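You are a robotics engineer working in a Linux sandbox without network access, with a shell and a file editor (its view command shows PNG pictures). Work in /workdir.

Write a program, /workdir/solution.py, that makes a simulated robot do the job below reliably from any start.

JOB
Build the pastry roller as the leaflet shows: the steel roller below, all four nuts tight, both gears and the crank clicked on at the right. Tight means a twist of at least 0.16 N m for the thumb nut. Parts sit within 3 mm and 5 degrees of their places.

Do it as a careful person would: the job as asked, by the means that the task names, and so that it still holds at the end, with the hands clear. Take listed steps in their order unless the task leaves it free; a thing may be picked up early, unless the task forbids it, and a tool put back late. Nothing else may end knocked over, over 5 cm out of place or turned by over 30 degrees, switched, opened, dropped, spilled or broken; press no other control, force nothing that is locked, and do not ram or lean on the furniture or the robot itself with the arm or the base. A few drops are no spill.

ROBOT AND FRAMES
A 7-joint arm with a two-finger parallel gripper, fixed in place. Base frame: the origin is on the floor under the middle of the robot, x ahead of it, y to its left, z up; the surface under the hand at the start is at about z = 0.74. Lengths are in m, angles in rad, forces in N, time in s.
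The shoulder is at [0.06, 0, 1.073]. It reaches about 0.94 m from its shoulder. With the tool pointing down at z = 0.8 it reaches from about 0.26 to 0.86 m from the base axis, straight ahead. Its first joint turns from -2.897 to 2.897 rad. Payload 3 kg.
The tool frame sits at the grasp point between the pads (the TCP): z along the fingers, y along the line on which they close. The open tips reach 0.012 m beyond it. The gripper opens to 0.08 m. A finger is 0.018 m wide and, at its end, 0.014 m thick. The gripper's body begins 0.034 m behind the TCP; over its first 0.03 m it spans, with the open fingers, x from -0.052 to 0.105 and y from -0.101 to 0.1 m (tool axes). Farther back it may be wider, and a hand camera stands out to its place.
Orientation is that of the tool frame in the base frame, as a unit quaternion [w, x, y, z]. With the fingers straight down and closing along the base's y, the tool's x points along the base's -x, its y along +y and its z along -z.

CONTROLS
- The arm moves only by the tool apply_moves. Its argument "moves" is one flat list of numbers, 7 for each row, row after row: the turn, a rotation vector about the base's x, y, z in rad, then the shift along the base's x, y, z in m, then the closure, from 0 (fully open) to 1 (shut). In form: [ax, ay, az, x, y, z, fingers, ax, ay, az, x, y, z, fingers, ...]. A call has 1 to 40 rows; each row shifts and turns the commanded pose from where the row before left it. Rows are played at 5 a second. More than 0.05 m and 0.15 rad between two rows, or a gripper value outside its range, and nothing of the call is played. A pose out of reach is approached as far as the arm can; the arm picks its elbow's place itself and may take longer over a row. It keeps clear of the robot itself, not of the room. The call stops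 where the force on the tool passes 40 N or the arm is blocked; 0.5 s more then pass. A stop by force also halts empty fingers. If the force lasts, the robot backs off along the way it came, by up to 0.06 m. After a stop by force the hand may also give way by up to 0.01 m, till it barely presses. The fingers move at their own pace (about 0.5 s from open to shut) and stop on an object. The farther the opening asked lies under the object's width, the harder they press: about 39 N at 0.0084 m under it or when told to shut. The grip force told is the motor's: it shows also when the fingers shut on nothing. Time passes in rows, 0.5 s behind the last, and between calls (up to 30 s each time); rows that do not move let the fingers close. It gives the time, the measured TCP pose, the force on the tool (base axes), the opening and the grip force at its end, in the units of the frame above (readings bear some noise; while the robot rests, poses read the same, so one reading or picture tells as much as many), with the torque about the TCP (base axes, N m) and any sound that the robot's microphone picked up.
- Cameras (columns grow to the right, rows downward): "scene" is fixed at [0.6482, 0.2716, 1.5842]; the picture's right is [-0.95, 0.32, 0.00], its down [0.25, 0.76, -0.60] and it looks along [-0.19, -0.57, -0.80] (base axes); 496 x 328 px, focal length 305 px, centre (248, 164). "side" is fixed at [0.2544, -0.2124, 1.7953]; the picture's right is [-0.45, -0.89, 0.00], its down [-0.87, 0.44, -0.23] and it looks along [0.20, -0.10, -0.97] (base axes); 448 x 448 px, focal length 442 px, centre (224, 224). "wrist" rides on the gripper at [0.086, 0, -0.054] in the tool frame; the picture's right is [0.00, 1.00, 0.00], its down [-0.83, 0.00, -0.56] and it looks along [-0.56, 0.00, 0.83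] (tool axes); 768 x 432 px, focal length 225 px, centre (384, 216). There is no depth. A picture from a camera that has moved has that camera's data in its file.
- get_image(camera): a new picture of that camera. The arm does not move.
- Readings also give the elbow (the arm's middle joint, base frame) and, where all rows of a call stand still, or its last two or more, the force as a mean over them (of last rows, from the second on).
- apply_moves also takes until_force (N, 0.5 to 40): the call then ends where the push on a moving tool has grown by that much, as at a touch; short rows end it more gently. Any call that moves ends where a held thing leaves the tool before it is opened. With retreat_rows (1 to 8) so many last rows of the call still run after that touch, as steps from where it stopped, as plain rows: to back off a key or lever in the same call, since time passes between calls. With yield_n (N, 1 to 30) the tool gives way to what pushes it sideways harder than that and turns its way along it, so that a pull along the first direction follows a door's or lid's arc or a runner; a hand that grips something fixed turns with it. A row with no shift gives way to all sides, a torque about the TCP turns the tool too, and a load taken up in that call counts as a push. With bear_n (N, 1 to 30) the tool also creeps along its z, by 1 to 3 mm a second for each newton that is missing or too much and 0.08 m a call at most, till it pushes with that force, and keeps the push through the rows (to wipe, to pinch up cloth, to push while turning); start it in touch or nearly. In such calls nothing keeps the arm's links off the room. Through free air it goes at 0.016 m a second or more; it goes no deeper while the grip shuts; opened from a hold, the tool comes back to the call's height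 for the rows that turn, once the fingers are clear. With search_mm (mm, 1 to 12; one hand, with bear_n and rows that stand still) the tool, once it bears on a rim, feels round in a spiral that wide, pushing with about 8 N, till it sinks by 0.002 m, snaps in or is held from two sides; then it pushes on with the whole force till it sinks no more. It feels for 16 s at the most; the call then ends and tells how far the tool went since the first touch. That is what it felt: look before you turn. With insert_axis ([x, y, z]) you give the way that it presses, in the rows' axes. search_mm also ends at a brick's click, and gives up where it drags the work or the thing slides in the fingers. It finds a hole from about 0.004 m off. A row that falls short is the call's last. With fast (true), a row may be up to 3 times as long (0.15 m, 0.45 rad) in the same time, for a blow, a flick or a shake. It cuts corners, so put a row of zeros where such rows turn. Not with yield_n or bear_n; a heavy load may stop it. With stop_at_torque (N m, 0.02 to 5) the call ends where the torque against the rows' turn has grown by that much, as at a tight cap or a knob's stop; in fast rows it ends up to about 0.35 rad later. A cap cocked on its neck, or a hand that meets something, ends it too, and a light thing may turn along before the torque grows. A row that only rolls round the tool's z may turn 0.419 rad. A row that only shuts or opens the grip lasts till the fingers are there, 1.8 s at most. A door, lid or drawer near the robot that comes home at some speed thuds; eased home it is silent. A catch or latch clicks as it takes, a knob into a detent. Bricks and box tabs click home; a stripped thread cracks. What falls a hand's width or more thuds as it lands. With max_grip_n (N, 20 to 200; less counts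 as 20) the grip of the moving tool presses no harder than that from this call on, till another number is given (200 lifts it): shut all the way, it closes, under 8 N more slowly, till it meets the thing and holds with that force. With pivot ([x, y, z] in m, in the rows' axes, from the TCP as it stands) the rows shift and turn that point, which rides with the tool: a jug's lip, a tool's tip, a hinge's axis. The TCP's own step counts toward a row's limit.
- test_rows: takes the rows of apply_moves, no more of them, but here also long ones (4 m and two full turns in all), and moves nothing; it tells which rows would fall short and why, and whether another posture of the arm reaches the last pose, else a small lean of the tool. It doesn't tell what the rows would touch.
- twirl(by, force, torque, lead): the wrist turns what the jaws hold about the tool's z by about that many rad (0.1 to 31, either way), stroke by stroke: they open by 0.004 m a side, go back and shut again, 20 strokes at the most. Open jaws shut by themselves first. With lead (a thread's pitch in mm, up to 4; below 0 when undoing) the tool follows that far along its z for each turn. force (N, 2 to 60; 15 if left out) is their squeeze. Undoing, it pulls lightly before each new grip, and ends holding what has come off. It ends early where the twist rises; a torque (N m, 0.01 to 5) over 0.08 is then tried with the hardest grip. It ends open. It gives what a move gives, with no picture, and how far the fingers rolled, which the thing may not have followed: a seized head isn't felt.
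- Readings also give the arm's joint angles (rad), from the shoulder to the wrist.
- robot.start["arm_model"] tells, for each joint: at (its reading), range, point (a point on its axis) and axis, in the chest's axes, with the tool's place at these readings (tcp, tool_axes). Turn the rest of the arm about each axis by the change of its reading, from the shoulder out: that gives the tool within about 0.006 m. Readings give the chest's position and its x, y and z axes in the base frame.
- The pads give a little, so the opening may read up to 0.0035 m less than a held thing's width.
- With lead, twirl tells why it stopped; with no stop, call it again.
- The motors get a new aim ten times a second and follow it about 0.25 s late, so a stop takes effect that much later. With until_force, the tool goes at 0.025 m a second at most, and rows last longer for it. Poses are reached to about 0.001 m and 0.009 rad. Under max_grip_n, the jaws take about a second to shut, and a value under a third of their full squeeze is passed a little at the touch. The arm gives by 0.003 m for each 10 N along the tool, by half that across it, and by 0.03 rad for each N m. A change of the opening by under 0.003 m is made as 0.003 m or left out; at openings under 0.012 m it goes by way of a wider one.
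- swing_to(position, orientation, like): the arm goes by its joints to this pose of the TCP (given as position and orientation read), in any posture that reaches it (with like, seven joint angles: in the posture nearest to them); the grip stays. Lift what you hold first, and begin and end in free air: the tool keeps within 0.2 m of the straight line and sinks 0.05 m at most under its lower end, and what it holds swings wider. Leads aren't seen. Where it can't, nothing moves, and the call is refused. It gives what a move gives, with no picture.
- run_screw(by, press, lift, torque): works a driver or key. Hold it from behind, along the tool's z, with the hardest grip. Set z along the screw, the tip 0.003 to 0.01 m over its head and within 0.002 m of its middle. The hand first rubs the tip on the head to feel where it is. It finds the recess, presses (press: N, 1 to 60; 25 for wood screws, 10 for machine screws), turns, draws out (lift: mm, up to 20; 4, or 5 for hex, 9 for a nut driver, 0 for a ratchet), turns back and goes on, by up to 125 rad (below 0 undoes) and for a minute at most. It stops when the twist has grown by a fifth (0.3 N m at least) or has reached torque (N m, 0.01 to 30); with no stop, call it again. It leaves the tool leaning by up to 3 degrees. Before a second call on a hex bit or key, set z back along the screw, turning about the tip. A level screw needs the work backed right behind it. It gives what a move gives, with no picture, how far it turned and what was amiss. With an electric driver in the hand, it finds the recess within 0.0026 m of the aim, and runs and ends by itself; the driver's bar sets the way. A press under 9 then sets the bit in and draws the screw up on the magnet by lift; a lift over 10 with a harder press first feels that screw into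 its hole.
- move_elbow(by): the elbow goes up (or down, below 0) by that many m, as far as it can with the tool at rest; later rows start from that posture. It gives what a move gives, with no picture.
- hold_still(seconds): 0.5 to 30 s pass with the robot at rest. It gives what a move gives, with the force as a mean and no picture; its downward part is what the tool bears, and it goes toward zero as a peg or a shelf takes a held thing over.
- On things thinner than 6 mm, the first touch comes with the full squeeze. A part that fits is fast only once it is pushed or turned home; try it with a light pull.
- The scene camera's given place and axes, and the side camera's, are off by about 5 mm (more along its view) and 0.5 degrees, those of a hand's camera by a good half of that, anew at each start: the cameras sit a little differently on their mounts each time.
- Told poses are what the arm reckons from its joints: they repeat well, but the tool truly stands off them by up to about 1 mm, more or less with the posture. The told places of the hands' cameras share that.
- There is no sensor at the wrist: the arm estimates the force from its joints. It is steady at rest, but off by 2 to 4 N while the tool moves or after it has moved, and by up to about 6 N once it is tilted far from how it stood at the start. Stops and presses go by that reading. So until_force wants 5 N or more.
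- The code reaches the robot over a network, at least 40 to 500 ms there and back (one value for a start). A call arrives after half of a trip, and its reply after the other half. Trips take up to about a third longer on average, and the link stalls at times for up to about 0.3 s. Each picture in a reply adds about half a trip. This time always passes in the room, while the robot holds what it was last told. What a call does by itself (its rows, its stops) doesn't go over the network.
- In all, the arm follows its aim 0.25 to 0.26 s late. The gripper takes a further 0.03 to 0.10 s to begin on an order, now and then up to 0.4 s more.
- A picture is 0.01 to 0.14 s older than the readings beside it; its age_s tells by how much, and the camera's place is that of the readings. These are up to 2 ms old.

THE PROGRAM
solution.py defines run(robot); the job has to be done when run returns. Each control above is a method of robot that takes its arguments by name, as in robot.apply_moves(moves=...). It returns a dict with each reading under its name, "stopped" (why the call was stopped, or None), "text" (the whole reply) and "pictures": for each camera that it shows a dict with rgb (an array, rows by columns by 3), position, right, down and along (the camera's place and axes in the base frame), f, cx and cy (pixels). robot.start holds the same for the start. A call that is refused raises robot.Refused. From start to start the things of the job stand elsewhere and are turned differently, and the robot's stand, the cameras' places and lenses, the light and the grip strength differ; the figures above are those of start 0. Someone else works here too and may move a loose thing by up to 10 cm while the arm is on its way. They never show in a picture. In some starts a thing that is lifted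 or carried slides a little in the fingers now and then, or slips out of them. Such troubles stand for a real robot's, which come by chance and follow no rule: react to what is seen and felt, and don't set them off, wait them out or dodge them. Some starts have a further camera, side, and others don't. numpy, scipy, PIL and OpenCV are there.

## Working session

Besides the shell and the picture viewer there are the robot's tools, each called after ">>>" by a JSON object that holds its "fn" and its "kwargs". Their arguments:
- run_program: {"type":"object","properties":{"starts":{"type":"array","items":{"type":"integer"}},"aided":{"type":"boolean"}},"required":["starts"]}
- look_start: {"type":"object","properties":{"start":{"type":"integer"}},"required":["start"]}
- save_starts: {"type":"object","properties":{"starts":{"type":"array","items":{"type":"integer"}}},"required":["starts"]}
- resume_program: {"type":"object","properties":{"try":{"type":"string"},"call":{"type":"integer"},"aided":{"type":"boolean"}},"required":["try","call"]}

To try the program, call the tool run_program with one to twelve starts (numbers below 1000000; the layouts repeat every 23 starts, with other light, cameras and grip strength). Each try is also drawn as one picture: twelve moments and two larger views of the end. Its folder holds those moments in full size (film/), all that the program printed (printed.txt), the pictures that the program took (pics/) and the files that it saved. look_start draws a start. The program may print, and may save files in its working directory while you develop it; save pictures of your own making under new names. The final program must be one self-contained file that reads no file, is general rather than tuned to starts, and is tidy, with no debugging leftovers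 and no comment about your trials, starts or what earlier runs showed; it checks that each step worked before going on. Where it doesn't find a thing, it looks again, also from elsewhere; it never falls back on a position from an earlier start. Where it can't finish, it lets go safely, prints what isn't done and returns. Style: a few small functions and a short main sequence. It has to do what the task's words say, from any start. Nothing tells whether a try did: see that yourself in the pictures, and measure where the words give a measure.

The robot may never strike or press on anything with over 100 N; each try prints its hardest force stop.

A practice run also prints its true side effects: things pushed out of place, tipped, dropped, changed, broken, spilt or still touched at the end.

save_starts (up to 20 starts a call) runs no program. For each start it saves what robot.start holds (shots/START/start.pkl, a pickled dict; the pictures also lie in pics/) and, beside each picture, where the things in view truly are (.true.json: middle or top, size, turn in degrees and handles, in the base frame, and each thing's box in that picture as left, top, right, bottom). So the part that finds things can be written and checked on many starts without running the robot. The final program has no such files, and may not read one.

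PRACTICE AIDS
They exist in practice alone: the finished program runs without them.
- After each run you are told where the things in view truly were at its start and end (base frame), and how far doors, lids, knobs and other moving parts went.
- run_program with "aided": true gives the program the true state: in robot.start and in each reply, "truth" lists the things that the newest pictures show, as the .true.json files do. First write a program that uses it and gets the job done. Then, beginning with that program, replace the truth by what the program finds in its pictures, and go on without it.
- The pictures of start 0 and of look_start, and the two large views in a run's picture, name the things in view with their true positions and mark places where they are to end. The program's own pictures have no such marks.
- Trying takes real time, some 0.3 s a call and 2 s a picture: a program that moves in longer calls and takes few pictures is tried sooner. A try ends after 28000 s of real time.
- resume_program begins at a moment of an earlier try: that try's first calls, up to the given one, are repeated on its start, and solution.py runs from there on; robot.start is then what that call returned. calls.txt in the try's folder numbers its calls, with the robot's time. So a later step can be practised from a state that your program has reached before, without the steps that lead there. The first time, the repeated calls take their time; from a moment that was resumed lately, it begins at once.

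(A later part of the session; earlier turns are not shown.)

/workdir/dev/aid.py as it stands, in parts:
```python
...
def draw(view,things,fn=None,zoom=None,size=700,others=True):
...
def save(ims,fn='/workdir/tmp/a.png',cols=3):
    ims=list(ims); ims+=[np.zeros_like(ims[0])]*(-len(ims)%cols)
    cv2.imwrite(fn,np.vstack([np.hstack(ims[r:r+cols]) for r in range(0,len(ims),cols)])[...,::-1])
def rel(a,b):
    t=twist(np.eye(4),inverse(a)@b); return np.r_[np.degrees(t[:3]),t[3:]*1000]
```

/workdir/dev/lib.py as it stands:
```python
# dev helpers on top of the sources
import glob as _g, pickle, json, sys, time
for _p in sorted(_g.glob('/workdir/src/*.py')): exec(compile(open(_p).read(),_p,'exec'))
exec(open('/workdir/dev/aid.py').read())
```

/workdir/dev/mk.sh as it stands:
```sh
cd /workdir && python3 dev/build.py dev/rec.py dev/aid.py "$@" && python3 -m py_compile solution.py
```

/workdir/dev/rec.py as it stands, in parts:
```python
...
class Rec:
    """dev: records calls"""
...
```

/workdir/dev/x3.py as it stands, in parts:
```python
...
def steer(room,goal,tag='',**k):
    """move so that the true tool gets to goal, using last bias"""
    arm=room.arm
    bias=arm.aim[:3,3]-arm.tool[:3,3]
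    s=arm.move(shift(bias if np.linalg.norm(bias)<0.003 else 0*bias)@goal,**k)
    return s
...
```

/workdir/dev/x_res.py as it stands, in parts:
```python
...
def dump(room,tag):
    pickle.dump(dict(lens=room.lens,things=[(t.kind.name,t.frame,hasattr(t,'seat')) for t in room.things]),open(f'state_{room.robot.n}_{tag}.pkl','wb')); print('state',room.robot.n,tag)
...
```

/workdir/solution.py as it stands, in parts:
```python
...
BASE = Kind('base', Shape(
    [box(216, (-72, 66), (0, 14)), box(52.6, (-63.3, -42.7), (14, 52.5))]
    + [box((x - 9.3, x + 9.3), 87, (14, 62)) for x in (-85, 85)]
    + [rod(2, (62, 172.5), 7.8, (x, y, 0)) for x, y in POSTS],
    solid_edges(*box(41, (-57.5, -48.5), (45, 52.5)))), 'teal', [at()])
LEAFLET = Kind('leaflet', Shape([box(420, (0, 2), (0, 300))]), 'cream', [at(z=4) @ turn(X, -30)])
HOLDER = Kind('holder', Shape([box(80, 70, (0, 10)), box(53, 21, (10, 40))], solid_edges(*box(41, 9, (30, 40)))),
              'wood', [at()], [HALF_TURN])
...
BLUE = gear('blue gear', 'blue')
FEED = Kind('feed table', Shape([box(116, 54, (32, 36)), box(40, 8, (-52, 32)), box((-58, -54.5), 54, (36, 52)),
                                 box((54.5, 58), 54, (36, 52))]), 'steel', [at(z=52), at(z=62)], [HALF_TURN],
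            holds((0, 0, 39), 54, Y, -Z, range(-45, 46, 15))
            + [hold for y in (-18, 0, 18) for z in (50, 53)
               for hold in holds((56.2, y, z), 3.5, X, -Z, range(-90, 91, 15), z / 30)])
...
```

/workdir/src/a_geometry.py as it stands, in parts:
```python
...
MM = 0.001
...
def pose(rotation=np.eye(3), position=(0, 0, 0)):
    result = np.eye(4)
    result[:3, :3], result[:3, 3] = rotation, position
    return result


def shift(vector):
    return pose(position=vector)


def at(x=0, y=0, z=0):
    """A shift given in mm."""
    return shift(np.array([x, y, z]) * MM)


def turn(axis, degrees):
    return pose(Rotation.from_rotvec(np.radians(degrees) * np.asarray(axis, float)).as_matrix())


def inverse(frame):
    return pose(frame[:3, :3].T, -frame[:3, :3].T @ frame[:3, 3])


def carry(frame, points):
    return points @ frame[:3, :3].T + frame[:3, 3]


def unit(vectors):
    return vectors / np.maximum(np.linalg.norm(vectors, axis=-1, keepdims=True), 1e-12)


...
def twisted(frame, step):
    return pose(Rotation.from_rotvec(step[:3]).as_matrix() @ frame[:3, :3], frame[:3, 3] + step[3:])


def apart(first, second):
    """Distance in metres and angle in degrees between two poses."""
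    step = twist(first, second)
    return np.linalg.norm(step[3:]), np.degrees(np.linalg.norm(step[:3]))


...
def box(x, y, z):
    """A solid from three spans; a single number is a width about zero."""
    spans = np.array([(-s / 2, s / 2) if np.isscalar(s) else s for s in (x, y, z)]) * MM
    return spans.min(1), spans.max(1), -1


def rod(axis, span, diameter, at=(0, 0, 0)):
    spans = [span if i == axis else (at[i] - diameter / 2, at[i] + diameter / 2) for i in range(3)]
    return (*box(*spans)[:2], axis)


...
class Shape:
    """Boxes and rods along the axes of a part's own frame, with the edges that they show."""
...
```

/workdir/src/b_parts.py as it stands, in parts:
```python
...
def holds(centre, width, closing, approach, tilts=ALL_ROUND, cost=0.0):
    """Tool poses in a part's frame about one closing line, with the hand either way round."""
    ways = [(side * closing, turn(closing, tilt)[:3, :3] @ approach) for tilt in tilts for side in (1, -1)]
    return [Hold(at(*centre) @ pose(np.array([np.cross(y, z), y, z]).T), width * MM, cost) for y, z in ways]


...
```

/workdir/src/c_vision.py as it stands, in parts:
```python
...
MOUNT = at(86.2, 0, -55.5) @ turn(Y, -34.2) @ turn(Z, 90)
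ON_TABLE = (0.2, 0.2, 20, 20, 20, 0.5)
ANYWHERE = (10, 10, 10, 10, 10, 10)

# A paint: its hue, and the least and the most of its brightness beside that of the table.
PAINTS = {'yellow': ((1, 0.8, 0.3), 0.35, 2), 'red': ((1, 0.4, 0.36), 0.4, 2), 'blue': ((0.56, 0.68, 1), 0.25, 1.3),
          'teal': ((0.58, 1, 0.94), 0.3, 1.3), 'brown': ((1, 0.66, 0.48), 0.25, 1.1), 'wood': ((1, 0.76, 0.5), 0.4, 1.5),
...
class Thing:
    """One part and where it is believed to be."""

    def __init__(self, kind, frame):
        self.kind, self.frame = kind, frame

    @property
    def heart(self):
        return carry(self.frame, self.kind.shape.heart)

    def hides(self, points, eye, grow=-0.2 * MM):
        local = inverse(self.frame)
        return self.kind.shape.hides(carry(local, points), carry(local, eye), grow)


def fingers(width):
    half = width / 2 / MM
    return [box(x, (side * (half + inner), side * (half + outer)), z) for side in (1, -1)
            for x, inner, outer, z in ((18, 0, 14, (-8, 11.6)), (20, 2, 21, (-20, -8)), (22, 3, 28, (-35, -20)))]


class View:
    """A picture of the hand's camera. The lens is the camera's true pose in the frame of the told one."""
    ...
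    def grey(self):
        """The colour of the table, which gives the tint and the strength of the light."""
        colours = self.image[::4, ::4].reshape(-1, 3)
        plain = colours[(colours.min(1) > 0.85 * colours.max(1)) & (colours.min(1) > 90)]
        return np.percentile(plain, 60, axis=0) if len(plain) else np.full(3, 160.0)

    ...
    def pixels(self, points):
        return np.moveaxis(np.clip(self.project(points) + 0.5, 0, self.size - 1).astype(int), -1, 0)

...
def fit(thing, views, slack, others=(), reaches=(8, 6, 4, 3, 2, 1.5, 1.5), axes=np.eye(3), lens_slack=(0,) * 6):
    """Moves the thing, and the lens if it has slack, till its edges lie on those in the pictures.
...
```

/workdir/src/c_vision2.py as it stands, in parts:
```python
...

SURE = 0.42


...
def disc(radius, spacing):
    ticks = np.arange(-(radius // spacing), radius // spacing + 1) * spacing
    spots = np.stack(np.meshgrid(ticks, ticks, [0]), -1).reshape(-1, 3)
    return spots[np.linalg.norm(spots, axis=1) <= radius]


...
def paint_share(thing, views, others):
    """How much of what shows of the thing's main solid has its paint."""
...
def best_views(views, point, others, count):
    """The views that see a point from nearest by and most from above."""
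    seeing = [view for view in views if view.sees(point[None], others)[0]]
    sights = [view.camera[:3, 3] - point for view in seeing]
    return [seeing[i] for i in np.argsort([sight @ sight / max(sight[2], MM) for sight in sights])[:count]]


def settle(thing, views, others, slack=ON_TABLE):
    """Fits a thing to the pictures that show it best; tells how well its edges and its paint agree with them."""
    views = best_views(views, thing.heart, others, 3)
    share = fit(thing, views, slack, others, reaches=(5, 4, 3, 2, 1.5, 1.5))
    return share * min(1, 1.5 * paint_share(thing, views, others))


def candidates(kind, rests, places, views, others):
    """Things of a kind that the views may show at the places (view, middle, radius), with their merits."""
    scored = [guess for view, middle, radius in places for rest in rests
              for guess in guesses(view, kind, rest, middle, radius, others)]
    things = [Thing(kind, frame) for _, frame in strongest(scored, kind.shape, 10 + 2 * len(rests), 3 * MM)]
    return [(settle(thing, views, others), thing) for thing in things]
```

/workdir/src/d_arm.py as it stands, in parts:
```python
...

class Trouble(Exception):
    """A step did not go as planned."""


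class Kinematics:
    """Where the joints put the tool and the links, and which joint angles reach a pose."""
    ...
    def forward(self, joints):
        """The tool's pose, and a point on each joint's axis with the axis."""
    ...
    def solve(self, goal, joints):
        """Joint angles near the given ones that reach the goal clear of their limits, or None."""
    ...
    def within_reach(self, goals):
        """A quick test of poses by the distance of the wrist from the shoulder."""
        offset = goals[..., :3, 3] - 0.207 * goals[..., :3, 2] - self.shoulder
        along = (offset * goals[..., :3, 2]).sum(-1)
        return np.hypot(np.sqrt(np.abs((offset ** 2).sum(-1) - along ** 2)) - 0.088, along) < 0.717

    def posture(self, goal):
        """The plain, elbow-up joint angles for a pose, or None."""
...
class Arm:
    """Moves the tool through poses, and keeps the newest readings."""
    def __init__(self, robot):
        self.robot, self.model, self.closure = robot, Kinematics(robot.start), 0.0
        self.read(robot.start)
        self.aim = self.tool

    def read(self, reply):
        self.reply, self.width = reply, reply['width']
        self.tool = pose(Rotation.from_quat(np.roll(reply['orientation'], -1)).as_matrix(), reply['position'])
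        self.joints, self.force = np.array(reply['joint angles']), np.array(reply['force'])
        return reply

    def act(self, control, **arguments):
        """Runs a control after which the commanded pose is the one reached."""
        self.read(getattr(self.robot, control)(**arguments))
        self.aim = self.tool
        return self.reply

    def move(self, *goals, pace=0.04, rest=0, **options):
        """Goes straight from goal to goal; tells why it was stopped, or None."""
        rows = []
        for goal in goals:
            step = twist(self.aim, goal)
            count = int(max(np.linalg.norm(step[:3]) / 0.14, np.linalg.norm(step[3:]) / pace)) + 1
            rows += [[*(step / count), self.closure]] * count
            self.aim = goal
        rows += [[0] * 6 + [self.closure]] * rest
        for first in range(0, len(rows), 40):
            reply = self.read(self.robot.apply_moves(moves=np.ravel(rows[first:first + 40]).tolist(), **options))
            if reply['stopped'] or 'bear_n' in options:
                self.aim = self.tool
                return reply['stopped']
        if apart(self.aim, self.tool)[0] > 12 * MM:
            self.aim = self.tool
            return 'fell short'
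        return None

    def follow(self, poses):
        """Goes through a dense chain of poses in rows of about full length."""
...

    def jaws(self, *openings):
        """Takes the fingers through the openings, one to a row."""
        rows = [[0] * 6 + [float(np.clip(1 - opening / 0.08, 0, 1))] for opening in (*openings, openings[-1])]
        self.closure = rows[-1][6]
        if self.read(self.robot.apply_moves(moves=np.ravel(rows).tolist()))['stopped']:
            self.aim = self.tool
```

```bash
cd /workdir; python3 - <<'EOF'
p='src/c_vision.py'; s=open(p).read()
s=s.replace('''    """One part and where it is believed to be."""

    def __init__(self, kind, frame):
        self.kind, self.frame = kind, frame
''','''    """One part, where it is believed to be, the seat that it fills, and the tool poses that failed on it."""

    def __init__(self, kind, frame):
        self.kind, self.frame, self.seat, self.misses = kind, frame, None, []

    @property
    def skin(self):
        return carry(self.frame, self.kind.shape.skin)

    def gap(self, points):
        return self.kind.shape.gap(carry(inverse(self.frame), points))
''')
s=s.replace('''ANYWHERE = (10, 10, 10, 10, 10, 10)
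''','''ANYWHERE = (10, 10, 10, 10, 10, 10)
IN_HAND = (2, 8, 2, 6, 1, 5)
MOUNTING = (0.5, 0.5, 0.5, 4, 4, 4)
''')
open(p,'w').write(s)
p='src/c_vision2.py'; s=open(p).read()
s=s.replace("SURE = 0.42\n","DOUBTFUL, FAIR, SURE = 0.33, 0.48, 0.62\n")
s=s.replace('''def candidates(kind, rests, places, views, others):
    """Things of a kind that the views may show at the places (view, middle, radius), with their merits."""''','''def candidates(kind, rests, places, views, others, slack=ON_TABLE):
    """Things of a kind that the views may show at the places (view, middle, radius), the best first."""''')
s=s.replace('''    return [(settle(thing, views, others), thing) for thing in things]
''','''    return sorted([(settle(thing, views, others, slack), thing) for thing in things], key=score, reverse=True)


def refit(thing, view, slack, others, nudges, axes=np.eye(3)):
    """Fits a thing to one picture, from nudged poses too unless it matches well at once; tells how well."""
    best, start = 0.0, thing.frame
    for nudge in [np.zeros(6), *nudges]:
        trial = Thing(thing.kind, twisted(start, np.r_[axes @ np.radians(nudge[:3]), axes @ nudge[3:] * MM]))
        share = fit(trial, [view], slack, others, (12, 8, 6, 4, 3, 2, 1.5, 1.5), axes)
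        if share > best + 0.04:
            best, thing.frame = share, trial.frame
        if best > 0.75:
            break
    return best


def either_way(*steps):
    return [sign * np.array(step) for step in steps for sign in (1, -1)]
''')
open(p,'w').write(s)

p='src/d_arm.py'; s=open(p).read()
s=s.replace('''        self.robot, self.model, self.closure = robot, Kinematics(robot.start), 0.0
''','''        self.robot, self.model, self.opening, self.snaps = robot, Kinematics(robot.start), OPEN, 0
''')
s=s.replace('''class Trouble(Exception):''','''OPEN = 0.08


class Trouble(Exception):''')
s=s.replace('''        self.joints, self.force = np.array(reply['joint angles']), np.array(reply['force'])
        return reply

    def act(self, control, **arguments):
        """Runs a control after which the commanded pose is the one reached."""
        self.read(getattr(self.robot, control)(**arguments))
        self.aim = self.tool
        return self.reply
''','''        self.joints = np.array(reply['joint angles'])
        self.snaps += any(word in str(reply.get('heard')) for word in ('snap', 'click'))
        return reply['stopped']

    def call(self, control, **arguments):
        try:
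            return self.read(getattr(self.robot, control)(**arguments))
        except self.robot.Refused as refusal:
            raise Trouble(f'{control} was refused: {refusal}') from refusal

    def act(self, control, **arguments):
        """Runs a control after which the commanded pose is the one reached; tells why it stopped, or None."""
        stopped = self.call(control, **arguments)
        self.aim = self.tool
        return stopped
''')
s=s.replace('''        rows = []
        for goal in goals:''','''        rows, closure = [], 1 - self.opening / OPEN
        for goal in goals:''')
s=s.replace("[*(step / count), self.closure]","[*(step / count), closure]").replace("[[0] * 6 + [self.closure]] * rest","[[0] * 6 + [closure]] * rest")
s=s.replace('''            reply = self.read(self.robot.apply_moves(moves=np.ravel(rows[first:first + 40]).tolist(), **options))
            if reply['stopped'] or 'bear_n' in options:
                self.aim = self.tool
                return reply['stopped']
''','''            stopped = self.call('apply_moves', moves=np.ravel(rows[first:first + 40]).tolist(), **options)
            if stopped or 'bear_n' in options:
                self.aim = self.tool
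                return stopped
''')
s=s[:s.index('    def jaws(')]+'''    def steer(self, goal, **options):
        """Goes to a pose near by, allowing for how far the tool stood off its aim."""
        lag = self.aim[:3, 3] - self.tool[:3, 3]
        return self.move(shift(lag * (np.linalg.norm(lag) < 3.5 * MM)) @ goal, **options)

    def jaws(self, *openings):
        """Takes the fingers through the openings, one to a row."""
        openings = np.clip([*openings, openings[-1]], 0, OPEN)
        self.opening = openings[-1]
        if self.call('apply_moves', moves=np.c_[np.zeros((len(openings), 6)), 1 - openings / OPEN].ravel().tolist()):
            self.aim = self.tool
'''
open(p,'w').write(s)
EOF
cat > src/e_room.py <<'EOF'


# ---------------------------------------------------------------- moving about the room

@functools.lru_cache
def hand(width_mm):
    return Shape([box(38, 204, (-82, -34.5)), box(64, 204, (-105, -82)), box((-52.5, -19), 31, (-82, -45)),
                  box((78, 105.5), 26, (-80, -50)), box((19, 78), 14, (-96, -70)), rod(2, (-280, -105), 104),
                  *fingers(width_mm * MM)])


class Room:
    """The arm among the things that are known, and the thing that it holds."""

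    def __init__(self, robot):
        self.robot, self.arm = robot, Arm(robot)
        self.things, self.base, self.table, self.lens = [], None, 0.74, np.eye(4)
        self.held, self.in_hand, self.grip = None, np.eye(4), 0.0
        self.lost, self.ground = {}, np.zeros((0, 3))

    def look(self):
        view = View(self.robot.get_image(camera='wrist')['pictures']['wrist'], self.arm.width, self.lens)
        self.arm.tool = view.tool
        if self.held:
            self.held.frame = view.tool @ self.in_hand
        return view

    def others(self, *spared):
        return [thing for thing in self.things if thing not in spared and thing is not self.held]

    def loose(self, *kinds):
        return [thing for thing in self.others() if thing.kind in (kinds or KIT) and not thing.seat]

    def lacks(self, kind):
        return sum(thing.kind is kind for thing in self.things) < KIT[kind]

    def forget(self, thing):
        """Gives up the belief in a thing's place, and notes where to look for it first."""
        self.things.remove(thing)
        self.lost[thing.kind] = thing.heart

    def move_base(self, frame):
        change = frame @ inverse(self.base.frame)
        for thing in self.things:
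            if thing.seat or thing is self.base:
                thing.frame = change @ thing.frame

    def on_table(self, point):
        return np.r_[point[:2], self.table]

    def cloud(self, *spared):
        return np.vstack([np.zeros((1, 3))] + [thing.skin for thing in self.others(*spared)])

    def clearance(self, tool, width, cloud):
        """How far the hand stays from the points and from the table."""
        shape = hand(round(width / MM))
        return min(shape.gap(carry(inverse(tool), cloud)), carry(tool, shape.edges[:, :3])[:, 2].min() - self.table + MM)

    def link_clearance(self, joints, cloud):
        """How far the forearm and the wrist stay from the points and from the table."""
        _, points, axes = self.arm.model.forward(joints)
        forearm = np.linspace(points[5], points[3], 7)
        balls = np.vstack([forearm + 0.05 * axes[5], forearm - 0.05 * axes[5]])
        return min(cdist(balls, cloud[::3]).min(), balls[:, 2].min() - self.table) - 0.07

    def path_clearance(self, joints, cloud):
        """How far the hand, the links and the held thing stay from everything."""
        tool = self.arm.model.forward(joints)[0]
        gaps = [self.clearance(tool, max(self.arm.width, self.arm.opening), cloud), self.link_clearance(joints, cloud)]
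        if self.held:
            load = Thing(self.held.kind, tool @ self.in_hand)
            return np.array(gaps + [min(load.gap(cloud), load.skin[:, 2].min() - self.table)])
        return np.array(gaps)

    def raised(self, joints, height):
        """Joint angles with the tool lifted to a height, drawn in towards the shoulder if need be."""
        tool = self.arm.model.forward(joints)[0]
        inward = unit((self.arm.model.shoulder - tool[:3, 3]) * (1, 1, 0))
        for back in (0, 0.03, 0.06, 0.1, 0.15):
            found = self.arm.model.solve(shift(max(height - tool[2, 3], 0) * Z + back * inward) @ tool, joints)
            if found is not None:
                return found
        return joints

    def route(self, goal, lowest):
        """The lowest path to a pose that keeps clear, as joint angles."""
        start, end, cloud = self.arm.joints, self.arm.model.posture(goal), self.cloud()
        if end is None:
            raise Trouble('a pose is out of reach')
        tightest = np.minimum(self.path_clearance(start, cloud), self.path_clearance(end, cloud))
        for spare, give in ((20 * MM, 2 * MM), (5 * MM, 4 * MM)):
            for height in self.table + np.arange(lowest, 0.47, 0.04):
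                stops = [start, self.raised(start, height), self.raised(end, height), end]
                path = [joints for a, b in zip(stops, stops[1:])
                        for joints in np.linspace(a, b, int(np.abs(b - a).max() / 0.04) + 2)[1:]]
                if all((self.path_clearance(joints, cloud) >= np.minimum(spare, tightest - give)).all()
                       for joints in path):
                    return path
        raise Trouble('there is no free way')

    def travel(self, goal, lowest=0.1):
        """Goes to a pose through free air."""
        poses = [self.arm.model.forward(joints)[0] for joints in self.route(goal, lowest)[:-1]]
        self.expect_free(self.arm.follow(poses + [goal]))

    def expect_held(self):
        """Notices when the held thing has left the fingers."""
        if self.held and (self.arm.width < 0.5 * self.grip or 'left the tool' in str(self.arm.reply['stopped'])):
            thing, self.held = self.held, None
            thing.frame = self.arm.tool @ self.in_hand
            self.forget(thing)
            raise Trouble(f'the {thing.kind.name} slipped out')

    def expect_free(self, stopped):
        self.expect_held()
        if stopped:
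            raise Trouble(f'the arm was stopped: {stopped}')
EOF
cat > src/e_search.py <<'EOF'


# ---------------------------------------------------------------- searching

def look_at(room, point, swing=0, pitch=75, distance=0.3):
    """A picture of a point, from as steep and as near as the arm can get safely, or None."""
    offset, cloud = point - room.arm.model.shoulder, room.cloud()
    for flatter, farther in sorted(itertools.product(range(0, 49, 8), (0, 0.04, 0.08, 0.14)),
                                   key=lambda pair: pair[0] + 300 * pair[1]):
        sight = turn(Z, np.degrees(np.arctan2(offset[1], offset[0])) + swing) @ turn(Y, pitch - flatter)
        tool = shift(point) @ sight @ pose(np.array([Y, Z, X]).T) @ shift(-(distance + farther) * Z) @ inverse(MOUNT)
        joints = room.arm.model.posture(tool) if tool[2, 3] > room.table + 0.15 else None
        if joints is not None and room.path_clearance(joints, cloud).min() > 25 * MM:
            room.travel(tool, lowest=0.15)
            return room.look()
    return None


def looks(room, point, angles, distance):
    views = [look_at(room, point, swing, pitch, distance) for swing, pitch in angles]
    return [view for view in views if view]


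def ring_round(room, middle, radius):
    """Points on the table round a middle that are in reach and not behind the leaflet, in one sweep."""
    count, shoulder = int(radius * 20) + 1, room.on_table(room.arm.model.shoulder)
    outward = unit(middle - shoulder)
    points = [middle + radius * carry(turn(Z, 360 * (i + 0.5) / count), outward) for i in range(count)]
    leaflets = [inverse(thing.frame) for thing in room.things if thing.kind is LEAFLET]
    return [point for point in points if 0.3 < np.linalg.norm(point - shoulder) < 0.98
            and all(carry(leaflet, point)[1] < 0.05 for leaflet in leaflets)]


def vacant(room, thing):
    """Whether no known thing takes up the room of this one."""
    return all(np.linalg.norm(other.heart - thing.heart) > 12 * MM and other.gap(thing.skin) > -4 * MM
               for other in room.others(thing) if other.kind not in STANDS.values())


def examine(room, kind, point, heights, radius):
    """Looks at a place from near by and from three sides, for a part in any posture; tells if it was found."""
    views = looks(room, point, ((-50, 75), (0, 70), (50, 75)), 0.22 + radius / 2)
    places = [(view, room.on_table(point) + height * Z, radius) for view in views for height in heights]
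    for merit, thing in candidates(kind, kind.postures, places, views, room.others(), ANYWHERE):
        if merit > FAIR and vacant(room, thing):
            room.things.append(thing)
            return True
    return False


def identify(room, kinds, places, views, thorough):
    """Takes note of the missing things that the pictures show; if thorough, also examines doubtful ones."""
    found = [entry for kind in kinds if room.lacks(kind)
             for entry in candidates(kind, kind.postures if thorough else kind.rests, places, views, room.others(),
                                     ANYWHERE if thorough else ON_TABLE)]
    examined = []
    for merit, thing in sorted(found, key=score, reverse=True):
        if merit > DOUBTFUL and room.lacks(thing.kind) and vacant(room, thing):
            tried = [point for kind, point in examined if kind is thing.kind]
            if merit > SURE and not thorough:
                room.things.append(thing)
            elif thorough and len(tried) < 4 and all(np.linalg.norm(thing.heart - point) > 0.04 for point in tried):
                examined.append((thing.kind, thing.heart))
                examine(room, thing.kind, thing.heart, [0], 0.05)


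def search(room, kinds, middle, radii, swing=0, places=()):
    """Looks for missing things in widening rings round a point; tells whether it has them all."""
    places = list(places)
    for radius in radii:
        points = ring_round(room, room.on_table(middle), radius)
        views = [look_at(room, point, swing, distance=0.3 + 0.1 * radius) for point in points]
        places += [(view, point, 0.22) for view, point in zip(views, points) if view]
        identify(room, kinds, places, [place[0] for place in places], thorough=False)
        if not any(map(room.lacks, kinds)):
            return True
    identify(room, [kind for kind in kinds if kind.holds], places, [place[0] for place in places], thorough=True)
    return not any(map(room.lacks, kinds))


def find(room, kind):
    """Finds one more part of a kind: near where it was lost, then all over the table, then from other sides."""
    count = len(room.loose(kind))
    if kind in room.lost:
        point = room.lost.pop(kind)
        over_base = np.linalg.norm((point - room.base.heart)[:2]) < 0.2
        if examine(room, kind, room.on_table(point) + 0.05 * over_base * Z, [0, 0.012], 0.16):
            return
        if over_base and examine(room, kind, room.base.heart + 0.1 * Z, np.arange(0.05, 0.18, 0.018), 0.13):
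            return
    for swing in (0, 60, -60):
        search(room, [kind], room.base.heart, (0.14, 0.33, 0.55), swing)
        if len(room.loose(kind)) > count:
            return
    raise Trouble(f'the {kind.name} is not to be seen')


def spot_base(room, fixed):
    """A first idea of the base, from the fixed cameras or else from a sweep of the hand's."""
    shoulder = room.on_table(room.arm.model.shoulder)
    points = [shoulder + carry(turn(Z, angle), 0.55 * X) for angle in (0, 40, 80, 120, -40, -80, -120)]
    sweep = ((look_at(room, point, pitch=60, distance=0.48), point, 0.4) for point in points)
    for view, middle, radius in itertools.chain([(view, shoulder, 0.9) for view in fixed], sweep):
        found = view and candidates(BASE, BASE.rests, [(view, middle, radius)], [view], [])
        if found and found[0][0] > FAIR:
            yield found[0][1]


def calibrate(room, guess):
    """Finds the base and the true mounting of the hand's camera together; gives the pictures, if they agree."""
    room.things, room.lens = [guess], np.eye(4)
    views = looks(room, guess.heart + 0.05 * Z, ((-70, 60), (-30, 80), (0, 56), (30, 80), (70, 60)), 0.29)
    for _, base in candidates(BASE, BASE.rests, [(view, room.on_table(guess.heart), 0.13) for view in views[1:3]],
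                              views, [])[:1]:
        if len(views) > 2 and fit(base, views, (0.1, 0.1, 10, 10, 10, 0.3), lens_slack=MOUNTING) > FAIR:
            room.things, room.base, room.lens = [base], base, inverse(views[0].told) @ views[0].camera
            return views
    return []


def find_leaflet(room, fixed):
    """The leaflet stands near the base and is in the way of the hand."""
    middle = room.on_table(room.base.heart)
    for view in fixed:
        fit(room.base, [view], (0,) * 6, lens_slack=(0.5, 0.5, 0.5, 5, 5, 8))
    views = fixed[:1] + looks(room, middle + 0.2 * Z, ((-30, 35), (30, 35)), 0.3)
    found = candidates(LEAFLET, LEAFLET.rests, [(view, middle, 0.45) for view in views], views, [room.base])
    room.things += [thing for merit, thing in found[:1] if merit > DOUBTFUL]


def survey(room):
    """Finds the base, the leaflet and the parts of the kit."""
    pictures = room.robot.start['pictures']
    fixed = [View(pictures[name], 0, np.eye(4)) for name in ('scene', 'side') if name in pictures]
    room.arm.move(shift(max(room.table + 0.36 - room.arm.aim[2, 3], 0) * Z) @ room.arm.aim)
    views = next(filter(None, (calibrate(room, guess) for guess in spot_base(room, fixed))), None)
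    if not views:
        raise Trouble('the base is not to be seen')
    find_leaflet(room, fixed)
    middle = room.on_table(room.base.heart)
    search(room, list(KIT), middle, (0.33, 0.55), places=[(view, middle, 0.26) for view in views])
    room.ground = room.cloud()[1:] * (1, 1, 0)
    room.ground = room.ground[room.cloud()[1:, 2] < room.table + 0.03]
    for thing in room.loose(*STANDS, FEED):
        level = np.array([unit(thing.frame[:3, 0] * (1, 1, 0)), unit(np.cross(Z, thing.frame[:3, 0])), Z]).T
        stand = STANDS.get(thing.kind, HOLDER)
        raised = thing.skin[:, 2].min() > room.table + 4 * MM
        if raised and (stand is not HOLDER or room.lacks(HOLDER)):
            room.things.append(Thing(stand, pose(level, room.on_table(thing.frame[:3, 3]))))
EOF
cat > src/f_plan.py <<'EOF'


# ---------------------------------------------------------------- choosing a hold

PLAY, MARGIN, HOVER = 10 * MM, 2 * MM, 28 * MM
Goal = collections.namedtuple('Goal', 'frame way lead slide margin', defaults=(-Z, 40 * MM, 0, MARGIN))
Stance = collections.namedtuple('Stance', 'cost tool opening short', defaults=(None, None, 0))
Plan = collections.namedtuple('Plan', 'cost thing goal hold pick', defaults=(None,) * 4)

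# The hand may meet a light part askew, since the pads square it up as they shut: turn, cost, wider opening.
SQUARE = [(np.eye(4), 0, 0)]
SKEWS = SQUARE + [(at(z=-0.3 * abs(bank)) @ turn(X, bank) @ turn(Z, yaw), 1 + (abs(bank) + abs(yaw)) / 20,
                   (0.1 * abs(bank) + 0.4 * abs(yaw)) * MM)
                  for bank in (0, -10, 10, -18, 18) for yaw in (0, -20, 20, -35, 35) if bank or yaw]


def goal_at(room, seat):
    base = room.base.frame
    return Goal(base @ seat.frame, base[:3, :3] @ seat.way, seat.entry + HOVER, seat.slide)


def possible(room, tools):
    """Which tool poses come from above, stay over the table and lie within reach."""
    lowest = (tools[..., 2, :3] @ hand(26).corners.T).min(-1) + tools[..., 2, 3]
    return (tools[..., 2, 2] < -0.24) & (lowest > room.table) & room.arm.model.within_reach(tools)


def stances(room, frames, hold, skews=SQUARE):
    """The ways to put the hand on a part in any of some poses, the most upright first."""
    turns, costs, wider = (np.array(column) for column in zip(*skews))
    tools = (frames @ hold.frame)[:, None] @ turns
    lean, bank = np.degrees(np.arccos(np.clip(-tools[..., 2, 2], -1, 1))), np.degrees(np.abs(tools[..., 2, 1]))
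    costs = costs + lean / 45 + bank / 15
    found = [Stance(costs[i, j], tools[i, j], min(hold.width + PLAY + wider[j], OPEN))
             for i, j in np.argwhere(possible(room, tools))]
    return sorted(found, key=score)


def pick_stances(room, thing, hold):
    found = stances(room, thing.frame @ thing.kind.twins, hold, SKEWS if thing.kind.light else SQUARE)
    tried = [sum(np.allclose(stance.tool, miss, atol=0.02) for miss in thing.misses) for stance in found]
    return sorted([stance._replace(cost=stance.cost + 2 * count) for stance, count in zip(found, tried)], key=score)


def strain(room, poses, opening, cloud, margin=MARGIN):
    """How hard it is to take the open hand through the poses, or infinity."""
    gap = 1.0
    for tool in poses:
        gap = min(gap, room.clearance(tool, opening, cloud))
        if gap < margin:
            return np.inf
    model = room.arm.model
    joints = model.posture(poses[0])
    if joints is None or model.solve(poses[-1], joints) is None or room.link_clearance(joints, cloud) < margin:
        return np.inf
    spare = np.minimum(joints - model.limits[:, 0], model.limits[:, 1] - joints)
    cramp = np.maximum(np.array([0.3, 0.3, 0.3, 0.9, 0.3, 0.3, 0.6]) - spare, 0).sum()
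    return 0.5 * max(0, 1 - gap / (8 * MM)) + 2 * cramp + 0.03 * abs(joints[6] - model.limits[6].mean())


def judge_pick(room, stance, everything, rest):
    lifts = [at(z=up) @ stance.tool for up in (20, 45)]
    cost = strain(room, [stance.tool @ at(z=-back) for back in (0, 15, 30, 50)], stance.opening, everything)
    if cost < np.inf and min(room.clearance(tool, stance.opening, rest) for tool in lifts) < MARGIN:
        cost = np.inf
    return stance._replace(cost=stance.cost + cost)


def judge_place(room, stance, goal, rest):
    """Finds how far along the way in the hand can bring the part."""
    for short in np.linspace(0, goal.slide, int(goal.slide / (3 * MM)) + 1):
        if room.clearance(shift(-short * goal.way) @ stance.tool, stance.opening, rest) >= goal.margin:
            poses = [shift(-back * goal.way) @ stance.tool for back in np.linspace(short, goal.lead, 8)]
            cost = strain(room, poses, stance.opening, rest, goal.margin) + short / 0.06
            return stance._replace(cost=stance.cost + cost, short=short)
    return Stance(np.inf)


def best_stance(options, judge, limit=np.inf):
    best = Stance(np.inf)
    for stance in options:
        if stance.cost < min(best.cost, limit):
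            best = min(best, judge(stance), key=score)
    return best


def best_pick(room, thing, hold, everything, rest, limit=np.inf):
    return best_stance(pick_stances(room, thing, hold), lambda stance: judge_pick(room, stance, everything, rest), limit)


def best_place(room, kind, hold, goal, rest):
    return best_stance(stances(room, goal.frame @ kind.twins, hold), lambda stance: judge_place(room, stance, goal, rest))


def plan_hold(room, thing, goal, holds=None):
    """The best hold that serves both where the thing lies and at the goal, or None."""
    kind, everything, rest = thing.kind, room.cloud(), room.cloud(thing)
    options = []
    for hold in holds or kind.holds:
        places = stances(room, goal.frame @ kind.twins, hold)
        picks = places and pick_stances(room, thing, hold)
        if picks:
            options.append((hold.cost + picks[0].cost + places[0].cost, hold))
    best = Plan(np.inf)
    for bound, hold in sorted(options, key=score):
        if bound < best.cost - 0.3:
            cost = hold.cost + best_place(room, kind, hold, goal, rest).cost
            if cost < best.cost:
                pick = best_pick(room, thing, hold, everything, rest, best.cost - cost)
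                best = min(best, Plan(cost + pick.cost, thing, goal, hold, pick), key=score)
    return best if best.hold else None


def free_holds(room, thing, *ignored):
    """The numbers of the holds that the hand can take on a thing where it lies, one by one."""
    everything, rest = room.cloud(*ignored), room.cloud(thing, *ignored)
    return (i for i, hold in enumerate(thing.kind.holds) if best_pick(room, thing, hold, everything, rest).cost < np.inf)


def graspable(room, thing, *ignored):
    return next(free_holds(room, thing, *ignored), None) is not None


def free_spots(room, thing):
    """Bare places among the parts of the kit, so surely on the table, the roomiest and handiest first."""
    spots = room.on_table(room.base.heart) + disc(0.55, 0.03)
    outline = cv2.convexHull(np.float32(room.ground[:, :2]))
    inside = np.array([cv2.pointPolygonTest(outline, tuple(spot[:2]), True) for spot in spots])
    spots = spots[inside > 0.04]
    roomy = np.minimum(cdist(spots[:, :2], room.cloud(thing)[::2, :2]).min(1), 0.14)
    merit = roomy - 0.3 * np.maximum(np.abs(np.linalg.norm(spots[:, :2], axis=1) - 0.58) - 0.08, 0)
    chosen = []
    for spot in spots[np.argsort(-merit)]:
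        if len(chosen) < 3 and all(np.linalg.norm(spot - other) > 0.07 for other in chosen):
            chosen.append(spot)
    return chosen


def resting_places(room, thing):
    """Poses in which a thing can be put down for the time being: a free stand first, then the bare table."""
    kind, rest = thing.kind, room.cloud(thing)
    stands = [stand.frame @ kind.rests[0] for stand in room.things if stand.kind is STANDS.get(kind) is RACK]
    bare = [shift(spot) @ turn(Z, heading) @ lie
            for spot in free_spots(room, thing) for lie in kind.lies for heading in range(0, 360, 30)]
    return ([frame for frame in stands if Thing(kind, frame).gap(rest) > MM and apart(frame, thing.frame)[0] > 0.03]
            + [frame for frame in bare if Thing(kind, frame).gap(rest) > 10 * MM])


def plan_detour(room, thing, goal):
    """A move to a resting place from which the thing needs fewer new holds to get to the goal, or None."""
    kind, rest, frames = thing.kind, room.cloud(thing), resting_places(room, thing)
    grips = np.array([hold.frame for hold in kind.holds])
    usable = [set(np.flatnonzero(possible(room, (frame @ kind.twins)[:, None] @ grips).any(0))) for frame in frames]
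    wanted = {i for i, hold in enumerate(kind.holds) if best_place(room, kind, hold, goal, rest).cost < np.inf}
    present = set(free_holds(room, thing))
    for _ in range(3):
        onward = [i for i, some in enumerate(usable) if some & wanted]
        merits = {i: min(len(usable[i] & wanted), 8) * min(len(usable[i] & present), 8) for i in onward}
        for i in sorted(filter(merits.get, onward), key=merits.get, reverse=True)[:12]:
            plan = plan_hold(room, thing, Goal(frames[i]), [kind.holds[j] for j in usable[i] & present])
            if plan:
                return plan
        wanted = wanted.union(*(usable[i] for i in onward))
    return None


def plan_aside(room, thing):
    """A move that takes a thing out of the way, lying as it does if that can be, or None."""
    frames = sorted(resting_places(room, thing), key=lambda frame: round(abs(frame[2, 3] - thing.frame[2, 3]), 2))
    return next(filter(None, (plan_hold(room, thing, Goal(frame)) for frame in frames[:24])), None)


def plan_foresight(room, seat):
    """A move for a loose part that could no longer be gripped once the seat is filled, or None."""
    ghost = Thing(seat.kind, room.base.frame @ seat.frame)
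    near = [thing for thing in room.loose() if thing.kind not in (seat.kind, HOLDER)
            and cdist(thing.skin[::3], ghost.skin[::3]).min() < 0.13]
    room.things.append(ghost)
    doomed = [thing for thing in near if not graspable(room, thing) and graspable(room, thing, ghost)]
    room.things.remove(ghost)
    return next(filter(None, (plan_aside(room, thing) for thing in doomed)), None)


def plan_clearing(room, thing):
    """A move for the nearest loose part that keeps the hand from a thing, or None."""
    near = sorted([(cdist(other.skin[::3], thing.skin[::3]).min(), other) for other in room.loose()
                   if other is not thing and other.kind.holds], key=score)
    near = [other for distance, other in near if distance < 0.1]
    culprits = [other for other in near if graspable(room, thing, other)] or near
    return next(filter(None, (plan_aside(room, other) for other in culprits)), None)


def plan_step(room, seat):
    """The next move towards filling a seat: the part to its place if that can be, else a preparation."""
    goal, things = goal_at(room, seat), room.loose(seat.kind)
    plan = plan_foresight(room, seat) or min(filter(None, (plan_hold(room, thing, goal) for thing in things)),
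                                             key=score, default=None)
    fallbacks = itertools.chain((plan_detour(room, thing, goal) for thing in things),
                                (plan_clearing(room, thing) for thing in things))
    return plan or next(filter(None, fallbacks), None)
EOF
cat > dev/rehearse.py <<'EOF'
exec(open('/workdir/dev/lib.py').read())
class Fake:
    def __init__(s,st): s.start=st
def truth_room(s):
    st=pickle.load(open(f'/workdir/shots/{s}/start.pkl','rb')); room=Room(Fake(st)); T={}
    for f in _g.glob(f'/workdir/shots/{s}/pics/*.true.json'):
        for t in json.load(open(f))['things']: T[(t['name'],tuple(t['centre']))]=t
    return room
def rehearse(room,name):
    out=[]; t0=time.time()
    for seat in SEATS:
        if not room.loose(seat.kind): out.append(f'{seat.kind.name[:5]}:MISSING'); continue
        for k in range(5):
            plan=plan_step(room,seat)
            if not plan: out.append(f'{seat.kind.name[:5]}:NONE'); th=room.loose(seat.kind)[0]; th.frame=goal_at(room,seat).frame; th.seat=seat; break
            plan.thing.frame=plan.goal.frame
            if plan.goal.lead==seat.entry+HOVER:
                plan.thing.seat=seat; out.append(f'{plan.cost:.1f}'); break
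            out.append(f'[{plan.thing.kind.name[:5]} {plan.cost:.1f}]')
    print(name,' '.join(out),f'{time.time()-t0:.0f}s',flush=True)
def load_room(fn):
    S=pickle.load(open(fn,'rb')); room=Room(Fake(S['start'])); unpack(room,S); return room
if __name__=='__main__':
    for fn in sys.argv[1:]: rehearse(load_room(fn),fn.split('/')[1][4:])
EOF
cat >> dev/aid.py <<'EOF'
ALLK={k.name:k for k in [*KIT,BASE,LEAFLET]}; ALLK.update(rack=RACK,cradle=CRADLE,trestle=TRESTLE)
def pack(room):
    nm={v:k for k,v in ALLK.items()}; st={k:v for k,v in room.robot.start.items() if k not in('pictures','truth')}
    return dict(start=st,lens=room.lens,ground=room.ground,things=[(nm[t.kind],t.frame,[i for i,s in enumerate(SEATS) if s is t.seat],t is room.held) for t in room.things],
                in_hand=room.in_hand,grip=room.grip,opening=room.arm.opening,aim=room.arm.aim,lost={nm[k]:v for k,v in room.lost.items()})
def unpack(room,S):
    room.lens,room.ground,room.in_hand,room.grip=S['lens'],S['ground'],S['in_hand'],S['grip']; room.arm.opening=S['opening']; room.lost={ALLK[k]:v for k,v in S['lost'].items()}
    for n,f,s,h in S['things']:
        t=Thing(ALLK[n],f); t.seat=SEATS[s[0]] if s else None; room.things.append(t)
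        if h: room.held=t
        if t.kind is BASE: room.base=t
EOF
cat > dev/t_survey2.py <<'EOF'
def run(robot):
    rec=Rec(robot); room=Room(rec); t0=_tm.process_time(); V=[]
    look=room.look
    def lk():
        v=look(); V.append(v); return v
    room.look=lk
    try: survey(room)
    finally:
        _pk.dump(pack(room),open('state_survey.pkl','wb'))
        print('views',len(V),'cpu',round(_tm.process_time()-t0),'missing',[k.name for k in KIT if room.lacks(k)],'leaflet',[rel(room.base.frame,t.frame@turn(X,30)).round(0)[2:5] for t in room.things if t.kind is LEAFLET])
EOF
sh dev/mk.sh dev/t_survey2.py
```

```text
(no output)
```

>>> {"fn": "run_program", "kwargs": {"starts": [23,1,2,32]}}

```text
start 23: the program ran to its end; ended at 160 s after 57 calls; force stops 0; side effects: none; picture: runs/023_start23/film.png
truly, at the start (base frame, m): roller base middle [0.518, -0.405, 0.826], turned -135.0 degrees; bottom bearing middle [0.612, -0.235, 0.751], turned -64.0 degrees; bottom bearing middle [0.826, -0.346, 0.751], turned 141.0 degrees; double bearing middle [0.66, -0.31, 0.761], turned -87.0 degrees; double bearing middle [0.764, -0.385, 0.761], turned -140.0 degrees; bearing cover middle [0.67, -0.144, 0.752], turned -119.0 degrees; bearing cover middle [0.672, 0.017, 0.752], turned -148.0 degrees; steel roller middle [0.367, -0.251, 0.768], turned 136.0 degrees; wooden roller middle [0.427, -0.293, 0.768], turned 136.0 degrees; feed table middle [0.804, -0.23, 0.792], turned 11.0 degrees; cross bar middle [0.542, -0.062, 0.756], turned -135.0 degrees; cross bar middle [0.579, -0.099, 0.756], turned -135.0 degrees; yellow gear middle [0.212, -0.531, 0.768], turned 133.0 degrees; blue gear middle [0.174, -0.566, 0.768], turned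 133.0 degrees; thumb nut middle [0.288, -0.392, 0.748], turned 125.0 degrees; thumb nut middle [0.209, -0.427, 0.748], turned -31.0 degrees
truly, at the end (base frame, m): roller base middle [0.518, -0.405, 0.826], turned -135.0 degrees; bottom bearing middle [0.612, -0.235, 0.751], turned -64.0 degrees; bottom bearing middle [0.826, -0.346, 0.751], turned 141.0 degrees; double bearing middle [0.66, -0.31, 0.761], turned -87.0 degrees; double bearing middle [0.764, -0.385, 0.761], turned -140.0 degrees; bearing cover middle [0.67, -0.144, 0.752], turned -119.0 degrees; bearing cover middle [0.672, 0.017, 0.752], turned -148.0 degrees; steel roller middle [0.367, -0.251, 0.768], turned 136.0 degrees; wooden roller middle [0.427, -0.293, 0.768], turned 136.0 degrees; feed table middle [0.804, -0.23, 0.792], turned 11.0 degrees; cross bar middle [0.542, -0.062, 0.756], turned -135.0 degrees; cross bar middle [0.579, -0.099, 0.756], turned -135.0 degrees; yellow gear middle [0.212, -0.531, 0.768], turned 133.0 degrees; blue gear middle [0.174, -0.566, 0.768], turned 133.0 degrees; thumb nut middle [0.288, -0.392, 0.748], turned 125.0 degrees; thumb nut middle [0.209, -0.427, 0.748], turned -31.0 degrees
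views 28 cpu 74 missing ['blue gear'] leaflet [array([ -3.,  59., 103.])]

start 1: the program ran to its end; ended at 131 s after 43 calls; force stops 0; side effects: none; picture: runs/023_start1/film.png
truly, at the start (base frame, m): roller base middle [0.408, 0.51, 0.826], turned -44.0 degrees; bottom bearing middle [0.27, 0.64, 0.751], turned -32.0 degrees; bottom bearing middle [0.382, 0.709, 0.751], turned 52.0 degrees; double bearing middle [0.337, 0.633, 0.761], turned -40.0 degrees; double bearing middle [0.558, 0.537, 0.761], turned 44.0 degrees; bearing cover middle [0.088, 0.698, 0.752], turned -159.0 degrees; bearing cover middle [0.283, 0.772, 0.752], turned 86.0 degrees; steel roller middle [0.248, 0.389, 0.768], turned -144.0 degrees; wooden roller middle [0.299, 0.441, 0.768], turned -144.0 degrees; feed table middle [0.209, 0.867, 0.762], turned -137.0 degrees; cross bar middle [0.036, 0.592, 0.756], turned -47.0 degrees; cross bar middle [0.074, 0.628, 0.756], turned -47.0 degrees; yellow gear middle [0.498, 0.153, 0.768], turned -130.0 degrees; blue gear middle [0.539, 0.12, 0.768], turned -130.0 degrees; thumb nut middle [0.408, 0.338, 0.748], turned 36.0 degrees; thumb nut middle [0.421, 0.233, 0.748], turned 159.0 degrees
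truly, at the end (base frame, m): roller base middle [0.408, 0.51, 0.826], turned -44.0 degrees; bottom bearing middle [0.27, 0.64, 0.751], turned -32.0 degrees; bottom bearing middle [0.382, 0.709, 0.751], turned 52.0 degrees; double bearing middle [0.337, 0.633, 0.761], turned -40.0 degrees; double bearing middle [0.558, 0.537, 0.761], turned 44.0 degrees; bearing cover middle [0.088, 0.698, 0.752], turned -159.0 degrees; bearing cover middle [0.283, 0.772, 0.752], turned 86.0 degrees; steel roller middle [0.248, 0.389, 0.768], turned -144.0 degrees; wooden roller middle [0.299, 0.441, 0.768], turned -144.0 degrees; feed table middle [0.209, 0.867, 0.762], turned -137.0 degrees; cross bar middle [0.036, 0.592, 0.756], turned -47.0 degrees; cross bar middle [0.074, 0.628, 0.756], turned -47.0 degrees; yellow gear middle [0.498, 0.153, 0.768], turned -130.0 degrees; blue gear middle [0.539, 0.12, 0.768], turned -130.0 degrees; thumb nut middle [0.408, 0.338, 0.748], turned 36.0 degrees; thumb nut middle [0.421, 0.233, 0.748], turned 159.0 degrees
views 21 cpu 103 missing ['blue gear'] leaflet [array([  4., -31., 190.])]

start 2: the program ran to its end; ended at 177 s after 53 calls; force stops 0; side effects: none; picture: runs/023_start2/film.png
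truly, at the start (base frame, m): roller base middle [0.502, 0.13, 0.826], turned -90.0 degrees; bottom bearing middle [0.587, 0.444, 0.751], turned 7.0 degrees; bottom bearing middle [0.544, 0.321, 0.751], turned -180.0 degrees; double bearing middle [0.701, 0.377, 0.761], turned 149.0 degrees; double bearing middle [0.628, 0.183, 0.761], turned -177.0 degrees; bearing cover middle [0.347, 0.561, 0.752], turned 92.0 degrees; bearing cover middle [0.485, 0.4, 0.752], turned -81.0 degrees; steel roller middle [0.316, 0.124, 0.768], turned -178.0 degrees; wooden roller middle [0.388, 0.139, 0.768], turned -178.0 degrees; feed table middle [0.396, 0.558, 0.77], turned 69.0 degrees; cross bar middle [0.298, 0.384, 0.756], turned -97.0 degrees; cross bar middle [0.349, 0.378, 0.756], turned -97.0 degrees; yellow gear middle [0.345, -0.191, 0.768], turned 180.0 degrees; blue gear middle [0.345, -0.243, 0.768], turned 180.0 degrees; thumb nut middle [0.445, -0.091, 0.748], turned 98.0 degrees; thumb nut middle [0.37, -0.031, 0.748], turned 117.0 degrees
truly, at the end (base frame, m): roller base middle [0.502, 0.13, 0.826], turned -90.0 degrees; bottom bearing middle [0.587, 0.444, 0.751], turned 7.0 degrees; bottom bearing middle [0.544, 0.321, 0.751], turned -180.0 degrees; double bearing middle [0.701, 0.377, 0.761], turned 149.0 degrees; double bearing middle [0.628, 0.183, 0.761], turned -177.0 degrees; bearing cover middle [0.347, 0.561, 0.752], turned 92.0 degrees; bearing cover middle [0.485, 0.4, 0.752], turned -81.0 degrees; steel roller middle [0.316, 0.124, 0.768], turned -178.0 degrees; wooden roller middle [0.388, 0.139, 0.768], turned -178.0 degrees; feed table middle [0.396, 0.558, 0.77], turned 69.0 degrees; cross bar middle [0.298, 0.384, 0.756], turned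 -97.0 degrees; cross bar middle [0.349, 0.378, 0.756], turned -97.0 degrees; yellow gear middle [0.345, -0.191, 0.768], turned 180.0 degrees; blue gear middle [0.345, -0.243, 0.768], turned 180.0 degrees; thumb nut middle [0.445, -0.091, 0.748], turned 98.0 degrees; thumb nut middle [0.37, -0.031, 0.748], turned 117.0 degrees
views 25 cpu 125 missing [] leaflet [array([  3.,  71., 172.])]

start 32: the program ran to its end; ended at 92 s after 35 calls; force stops 0; side effects: none; picture: runs/023_start32/film.png
truly, at the start (base frame, m): roller base middle [0.333, 0.449, 0.826], turned 129.0 degrees; bottom bearing middle [0.194, 0.625, 0.751], turned -58.0 degrees; bottom bearing middle [0.324, 0.653, 0.751], turned 49.0 degrees; double bearing middle [0.231, 0.752, 0.761], turned 89.0 degrees; double bearing middle [0.119, 0.786, 0.761], turned 150.0 degrees; bearing cover middle [0.11, 0.626, 0.752], turned 165.0 degrees; bearing cover middle [0.107, 0.401, 0.752], turned 150.0 degrees; steel roller middle [0.207, 0.284, 0.768], turned -142.0 degrees; wooden roller middle [0.256, 0.339, 0.768], turned -142.0 degrees; feed table middle [-0.033, 0.67, 0.757], turned -87.0 degrees; cross bar middle [-0.021, 0.504, 0.756], turned -50.0 degrees; cross bar middle [0.02, 0.538, 0.756], turned -50.0 degrees; yellow gear middle [0.522, 0.124, 0.768], turned -157.0 degrees; blue gear middle [0.542, 0.076, 0.768], turned -157.0 degrees; thumb nut middle [0.317, 0.182, 0.748], turned 126.0 degrees; thumb nut middle [0.409, 0.158, 0.748], turned 101.0 degrees
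truly, at the end (base frame, m): roller base middle [0.333, 0.449, 0.826], turned 129.0 degrees; bottom bearing middle [0.194, 0.625, 0.751], turned -58.0 degrees; bottom bearing middle [0.324, 0.653, 0.751], turned 49.0 degrees; double bearing middle [0.231, 0.752, 0.761], turned 89.0 degrees; double bearing middle [0.119, 0.786, 0.761], turned 150.0 degrees; bearing cover middle [0.11, 0.626, 0.752], turned 165.0 degrees; bearing cover middle [0.107, 0.401, 0.752], turned 150.0 degrees; steel roller middle [0.207, 0.284, 0.768], turned -142.0 degrees; wooden roller middle [0.256, 0.339, 0.768], turned -142.0 degrees; feed table middle [-0.033, 0.67, 0.757], turned -87.0 degrees; cross bar middle [-0.021, 0.504, 0.756], turned -50.0 degrees; cross bar middle [0.02, 0.538, 0.756], turned -50.0 degrees; yellow gear middle [0.522, 0.124, 0.768], turned -157.0 degrees; blue gear middle [0.542, 0.076, 0.768], turned -157.0 degrees; thumb nut middle [0.317, 0.182, 0.748], turned 126.0 degrees; thumb nut middle [0.409, 0.158, 0.748], turned 101.0 degrees
views 17 cpu 30 missing [] leaflet [array([-176.,  -85., -213.])]
```

```bash
cd /workdir; cat runs/023_start1/pics/003_wrist.json 2>/dev/null || cat $(ls runs/023_start1/pics/*wrist.json | sed -n 2p); cat >> dev/lib.py <<'EOF'
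def run_view(fn,lens,width=0.08):
    d=json.load(open(fn[:-4]+'.json')); d=d.get('camera',d) if isinstance(d.get('camera'),dict) else d
    d['rgb']=cv2.imread(fn)[...,::-1]; v=View(d,width,lens); v.name=fn.split('/')[-1][:3]; return v
def run_views(d,lens): return [run_view(f,lens) for f in sorted(_g.glob(d+'/pics/*wrist.png'))[1:]]
EOF
```

```text
{"position": [0.2695, 0.555, 1.0476], "right": [0.2395, 0.9709, 0.001], "down": [0.8421, -0.2082, 0.4975], "along": [0.4833, -0.1182, -0.8674], "f": 225.4, "cx": 384.0, "cy": 216.0, "age_s": 0.026}
```

```bash
cd /workdir; cat > tmp/t11.py <<'EOF'
exec(open('/workdir/dev/rehearse.py').read().split("if __name__")[0])
ims=[]
for d,c in (('runs/023_start1',(0.539,0.12,0.768)),('runs/023_start23',(0.174,-0.566,0.768))):
    room=load_room(d+'/state_survey.pkl'); V=run_views(d,room.lens); c=np.array(c)
    vs=best_views(V,c,[],4)
    cs=candidates(BLUE,BLUE.rests,[(v,room.on_table(c),0.05) for v in vs],V,room.others())
    print([(round(float(m),2),round(np.linalg.norm(t.heart-c)*1000)) for m,t in cs[:5]])
    th=cs[0][1]
    for v in vs:
        print(v.name,round(fit(Thing(BLUE,th.frame),[v],ON_TABLE),2),round(paint_share(th,[v],[]),2),v.grey.round(),(lambda p:(p/v.grey/ (p/v.grey).max()).round(2))(v.image[tuple(v.pixels(c+0.02*Z)[::-1])]),round(np.linalg.norm(v.camera[:3,3]-c),2)); ims.append(draw(v,[th],size=300))
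save(ims,cols=4)
EOF
python3 tmp/t11.py
```

```text
[(0.43, 5), (0.42, 5), (0.26, 5), (0.25, 5), (0.17, 11)]
054 0.73 0.51 [148. 147. 142.] [0.4  0.59 1.  ] 0.24
049 0.7 0.43 [148. 148. 143.] [0.35 0.55 1.  ] 0.25
052 0.66 0.34 [145. 145. 140.] [0.34 0.54 1.  ] 0.25
026 0.67 0.46 [144. 144. 139.] [0.48 0.64 1.  ] 0.31
[(0.48, 4), (0.48, 4), (0.45, 3), (0.27, 3), (0.27, 4)]
064 0.76 0.45 [124. 130. 136.] [0.53 0.66 1.  ] 0.24
057 0.62 0.3 [126. 132. 139.] [0.46 0.63 1.  ] 0.25
060 0.67 0.52 [118. 124. 129.] [0.31 0.52 1.  ] 0.25
069 0.71 0.37 [129. 136. 142.] [0.43 0.6  1.  ] 0.23
```

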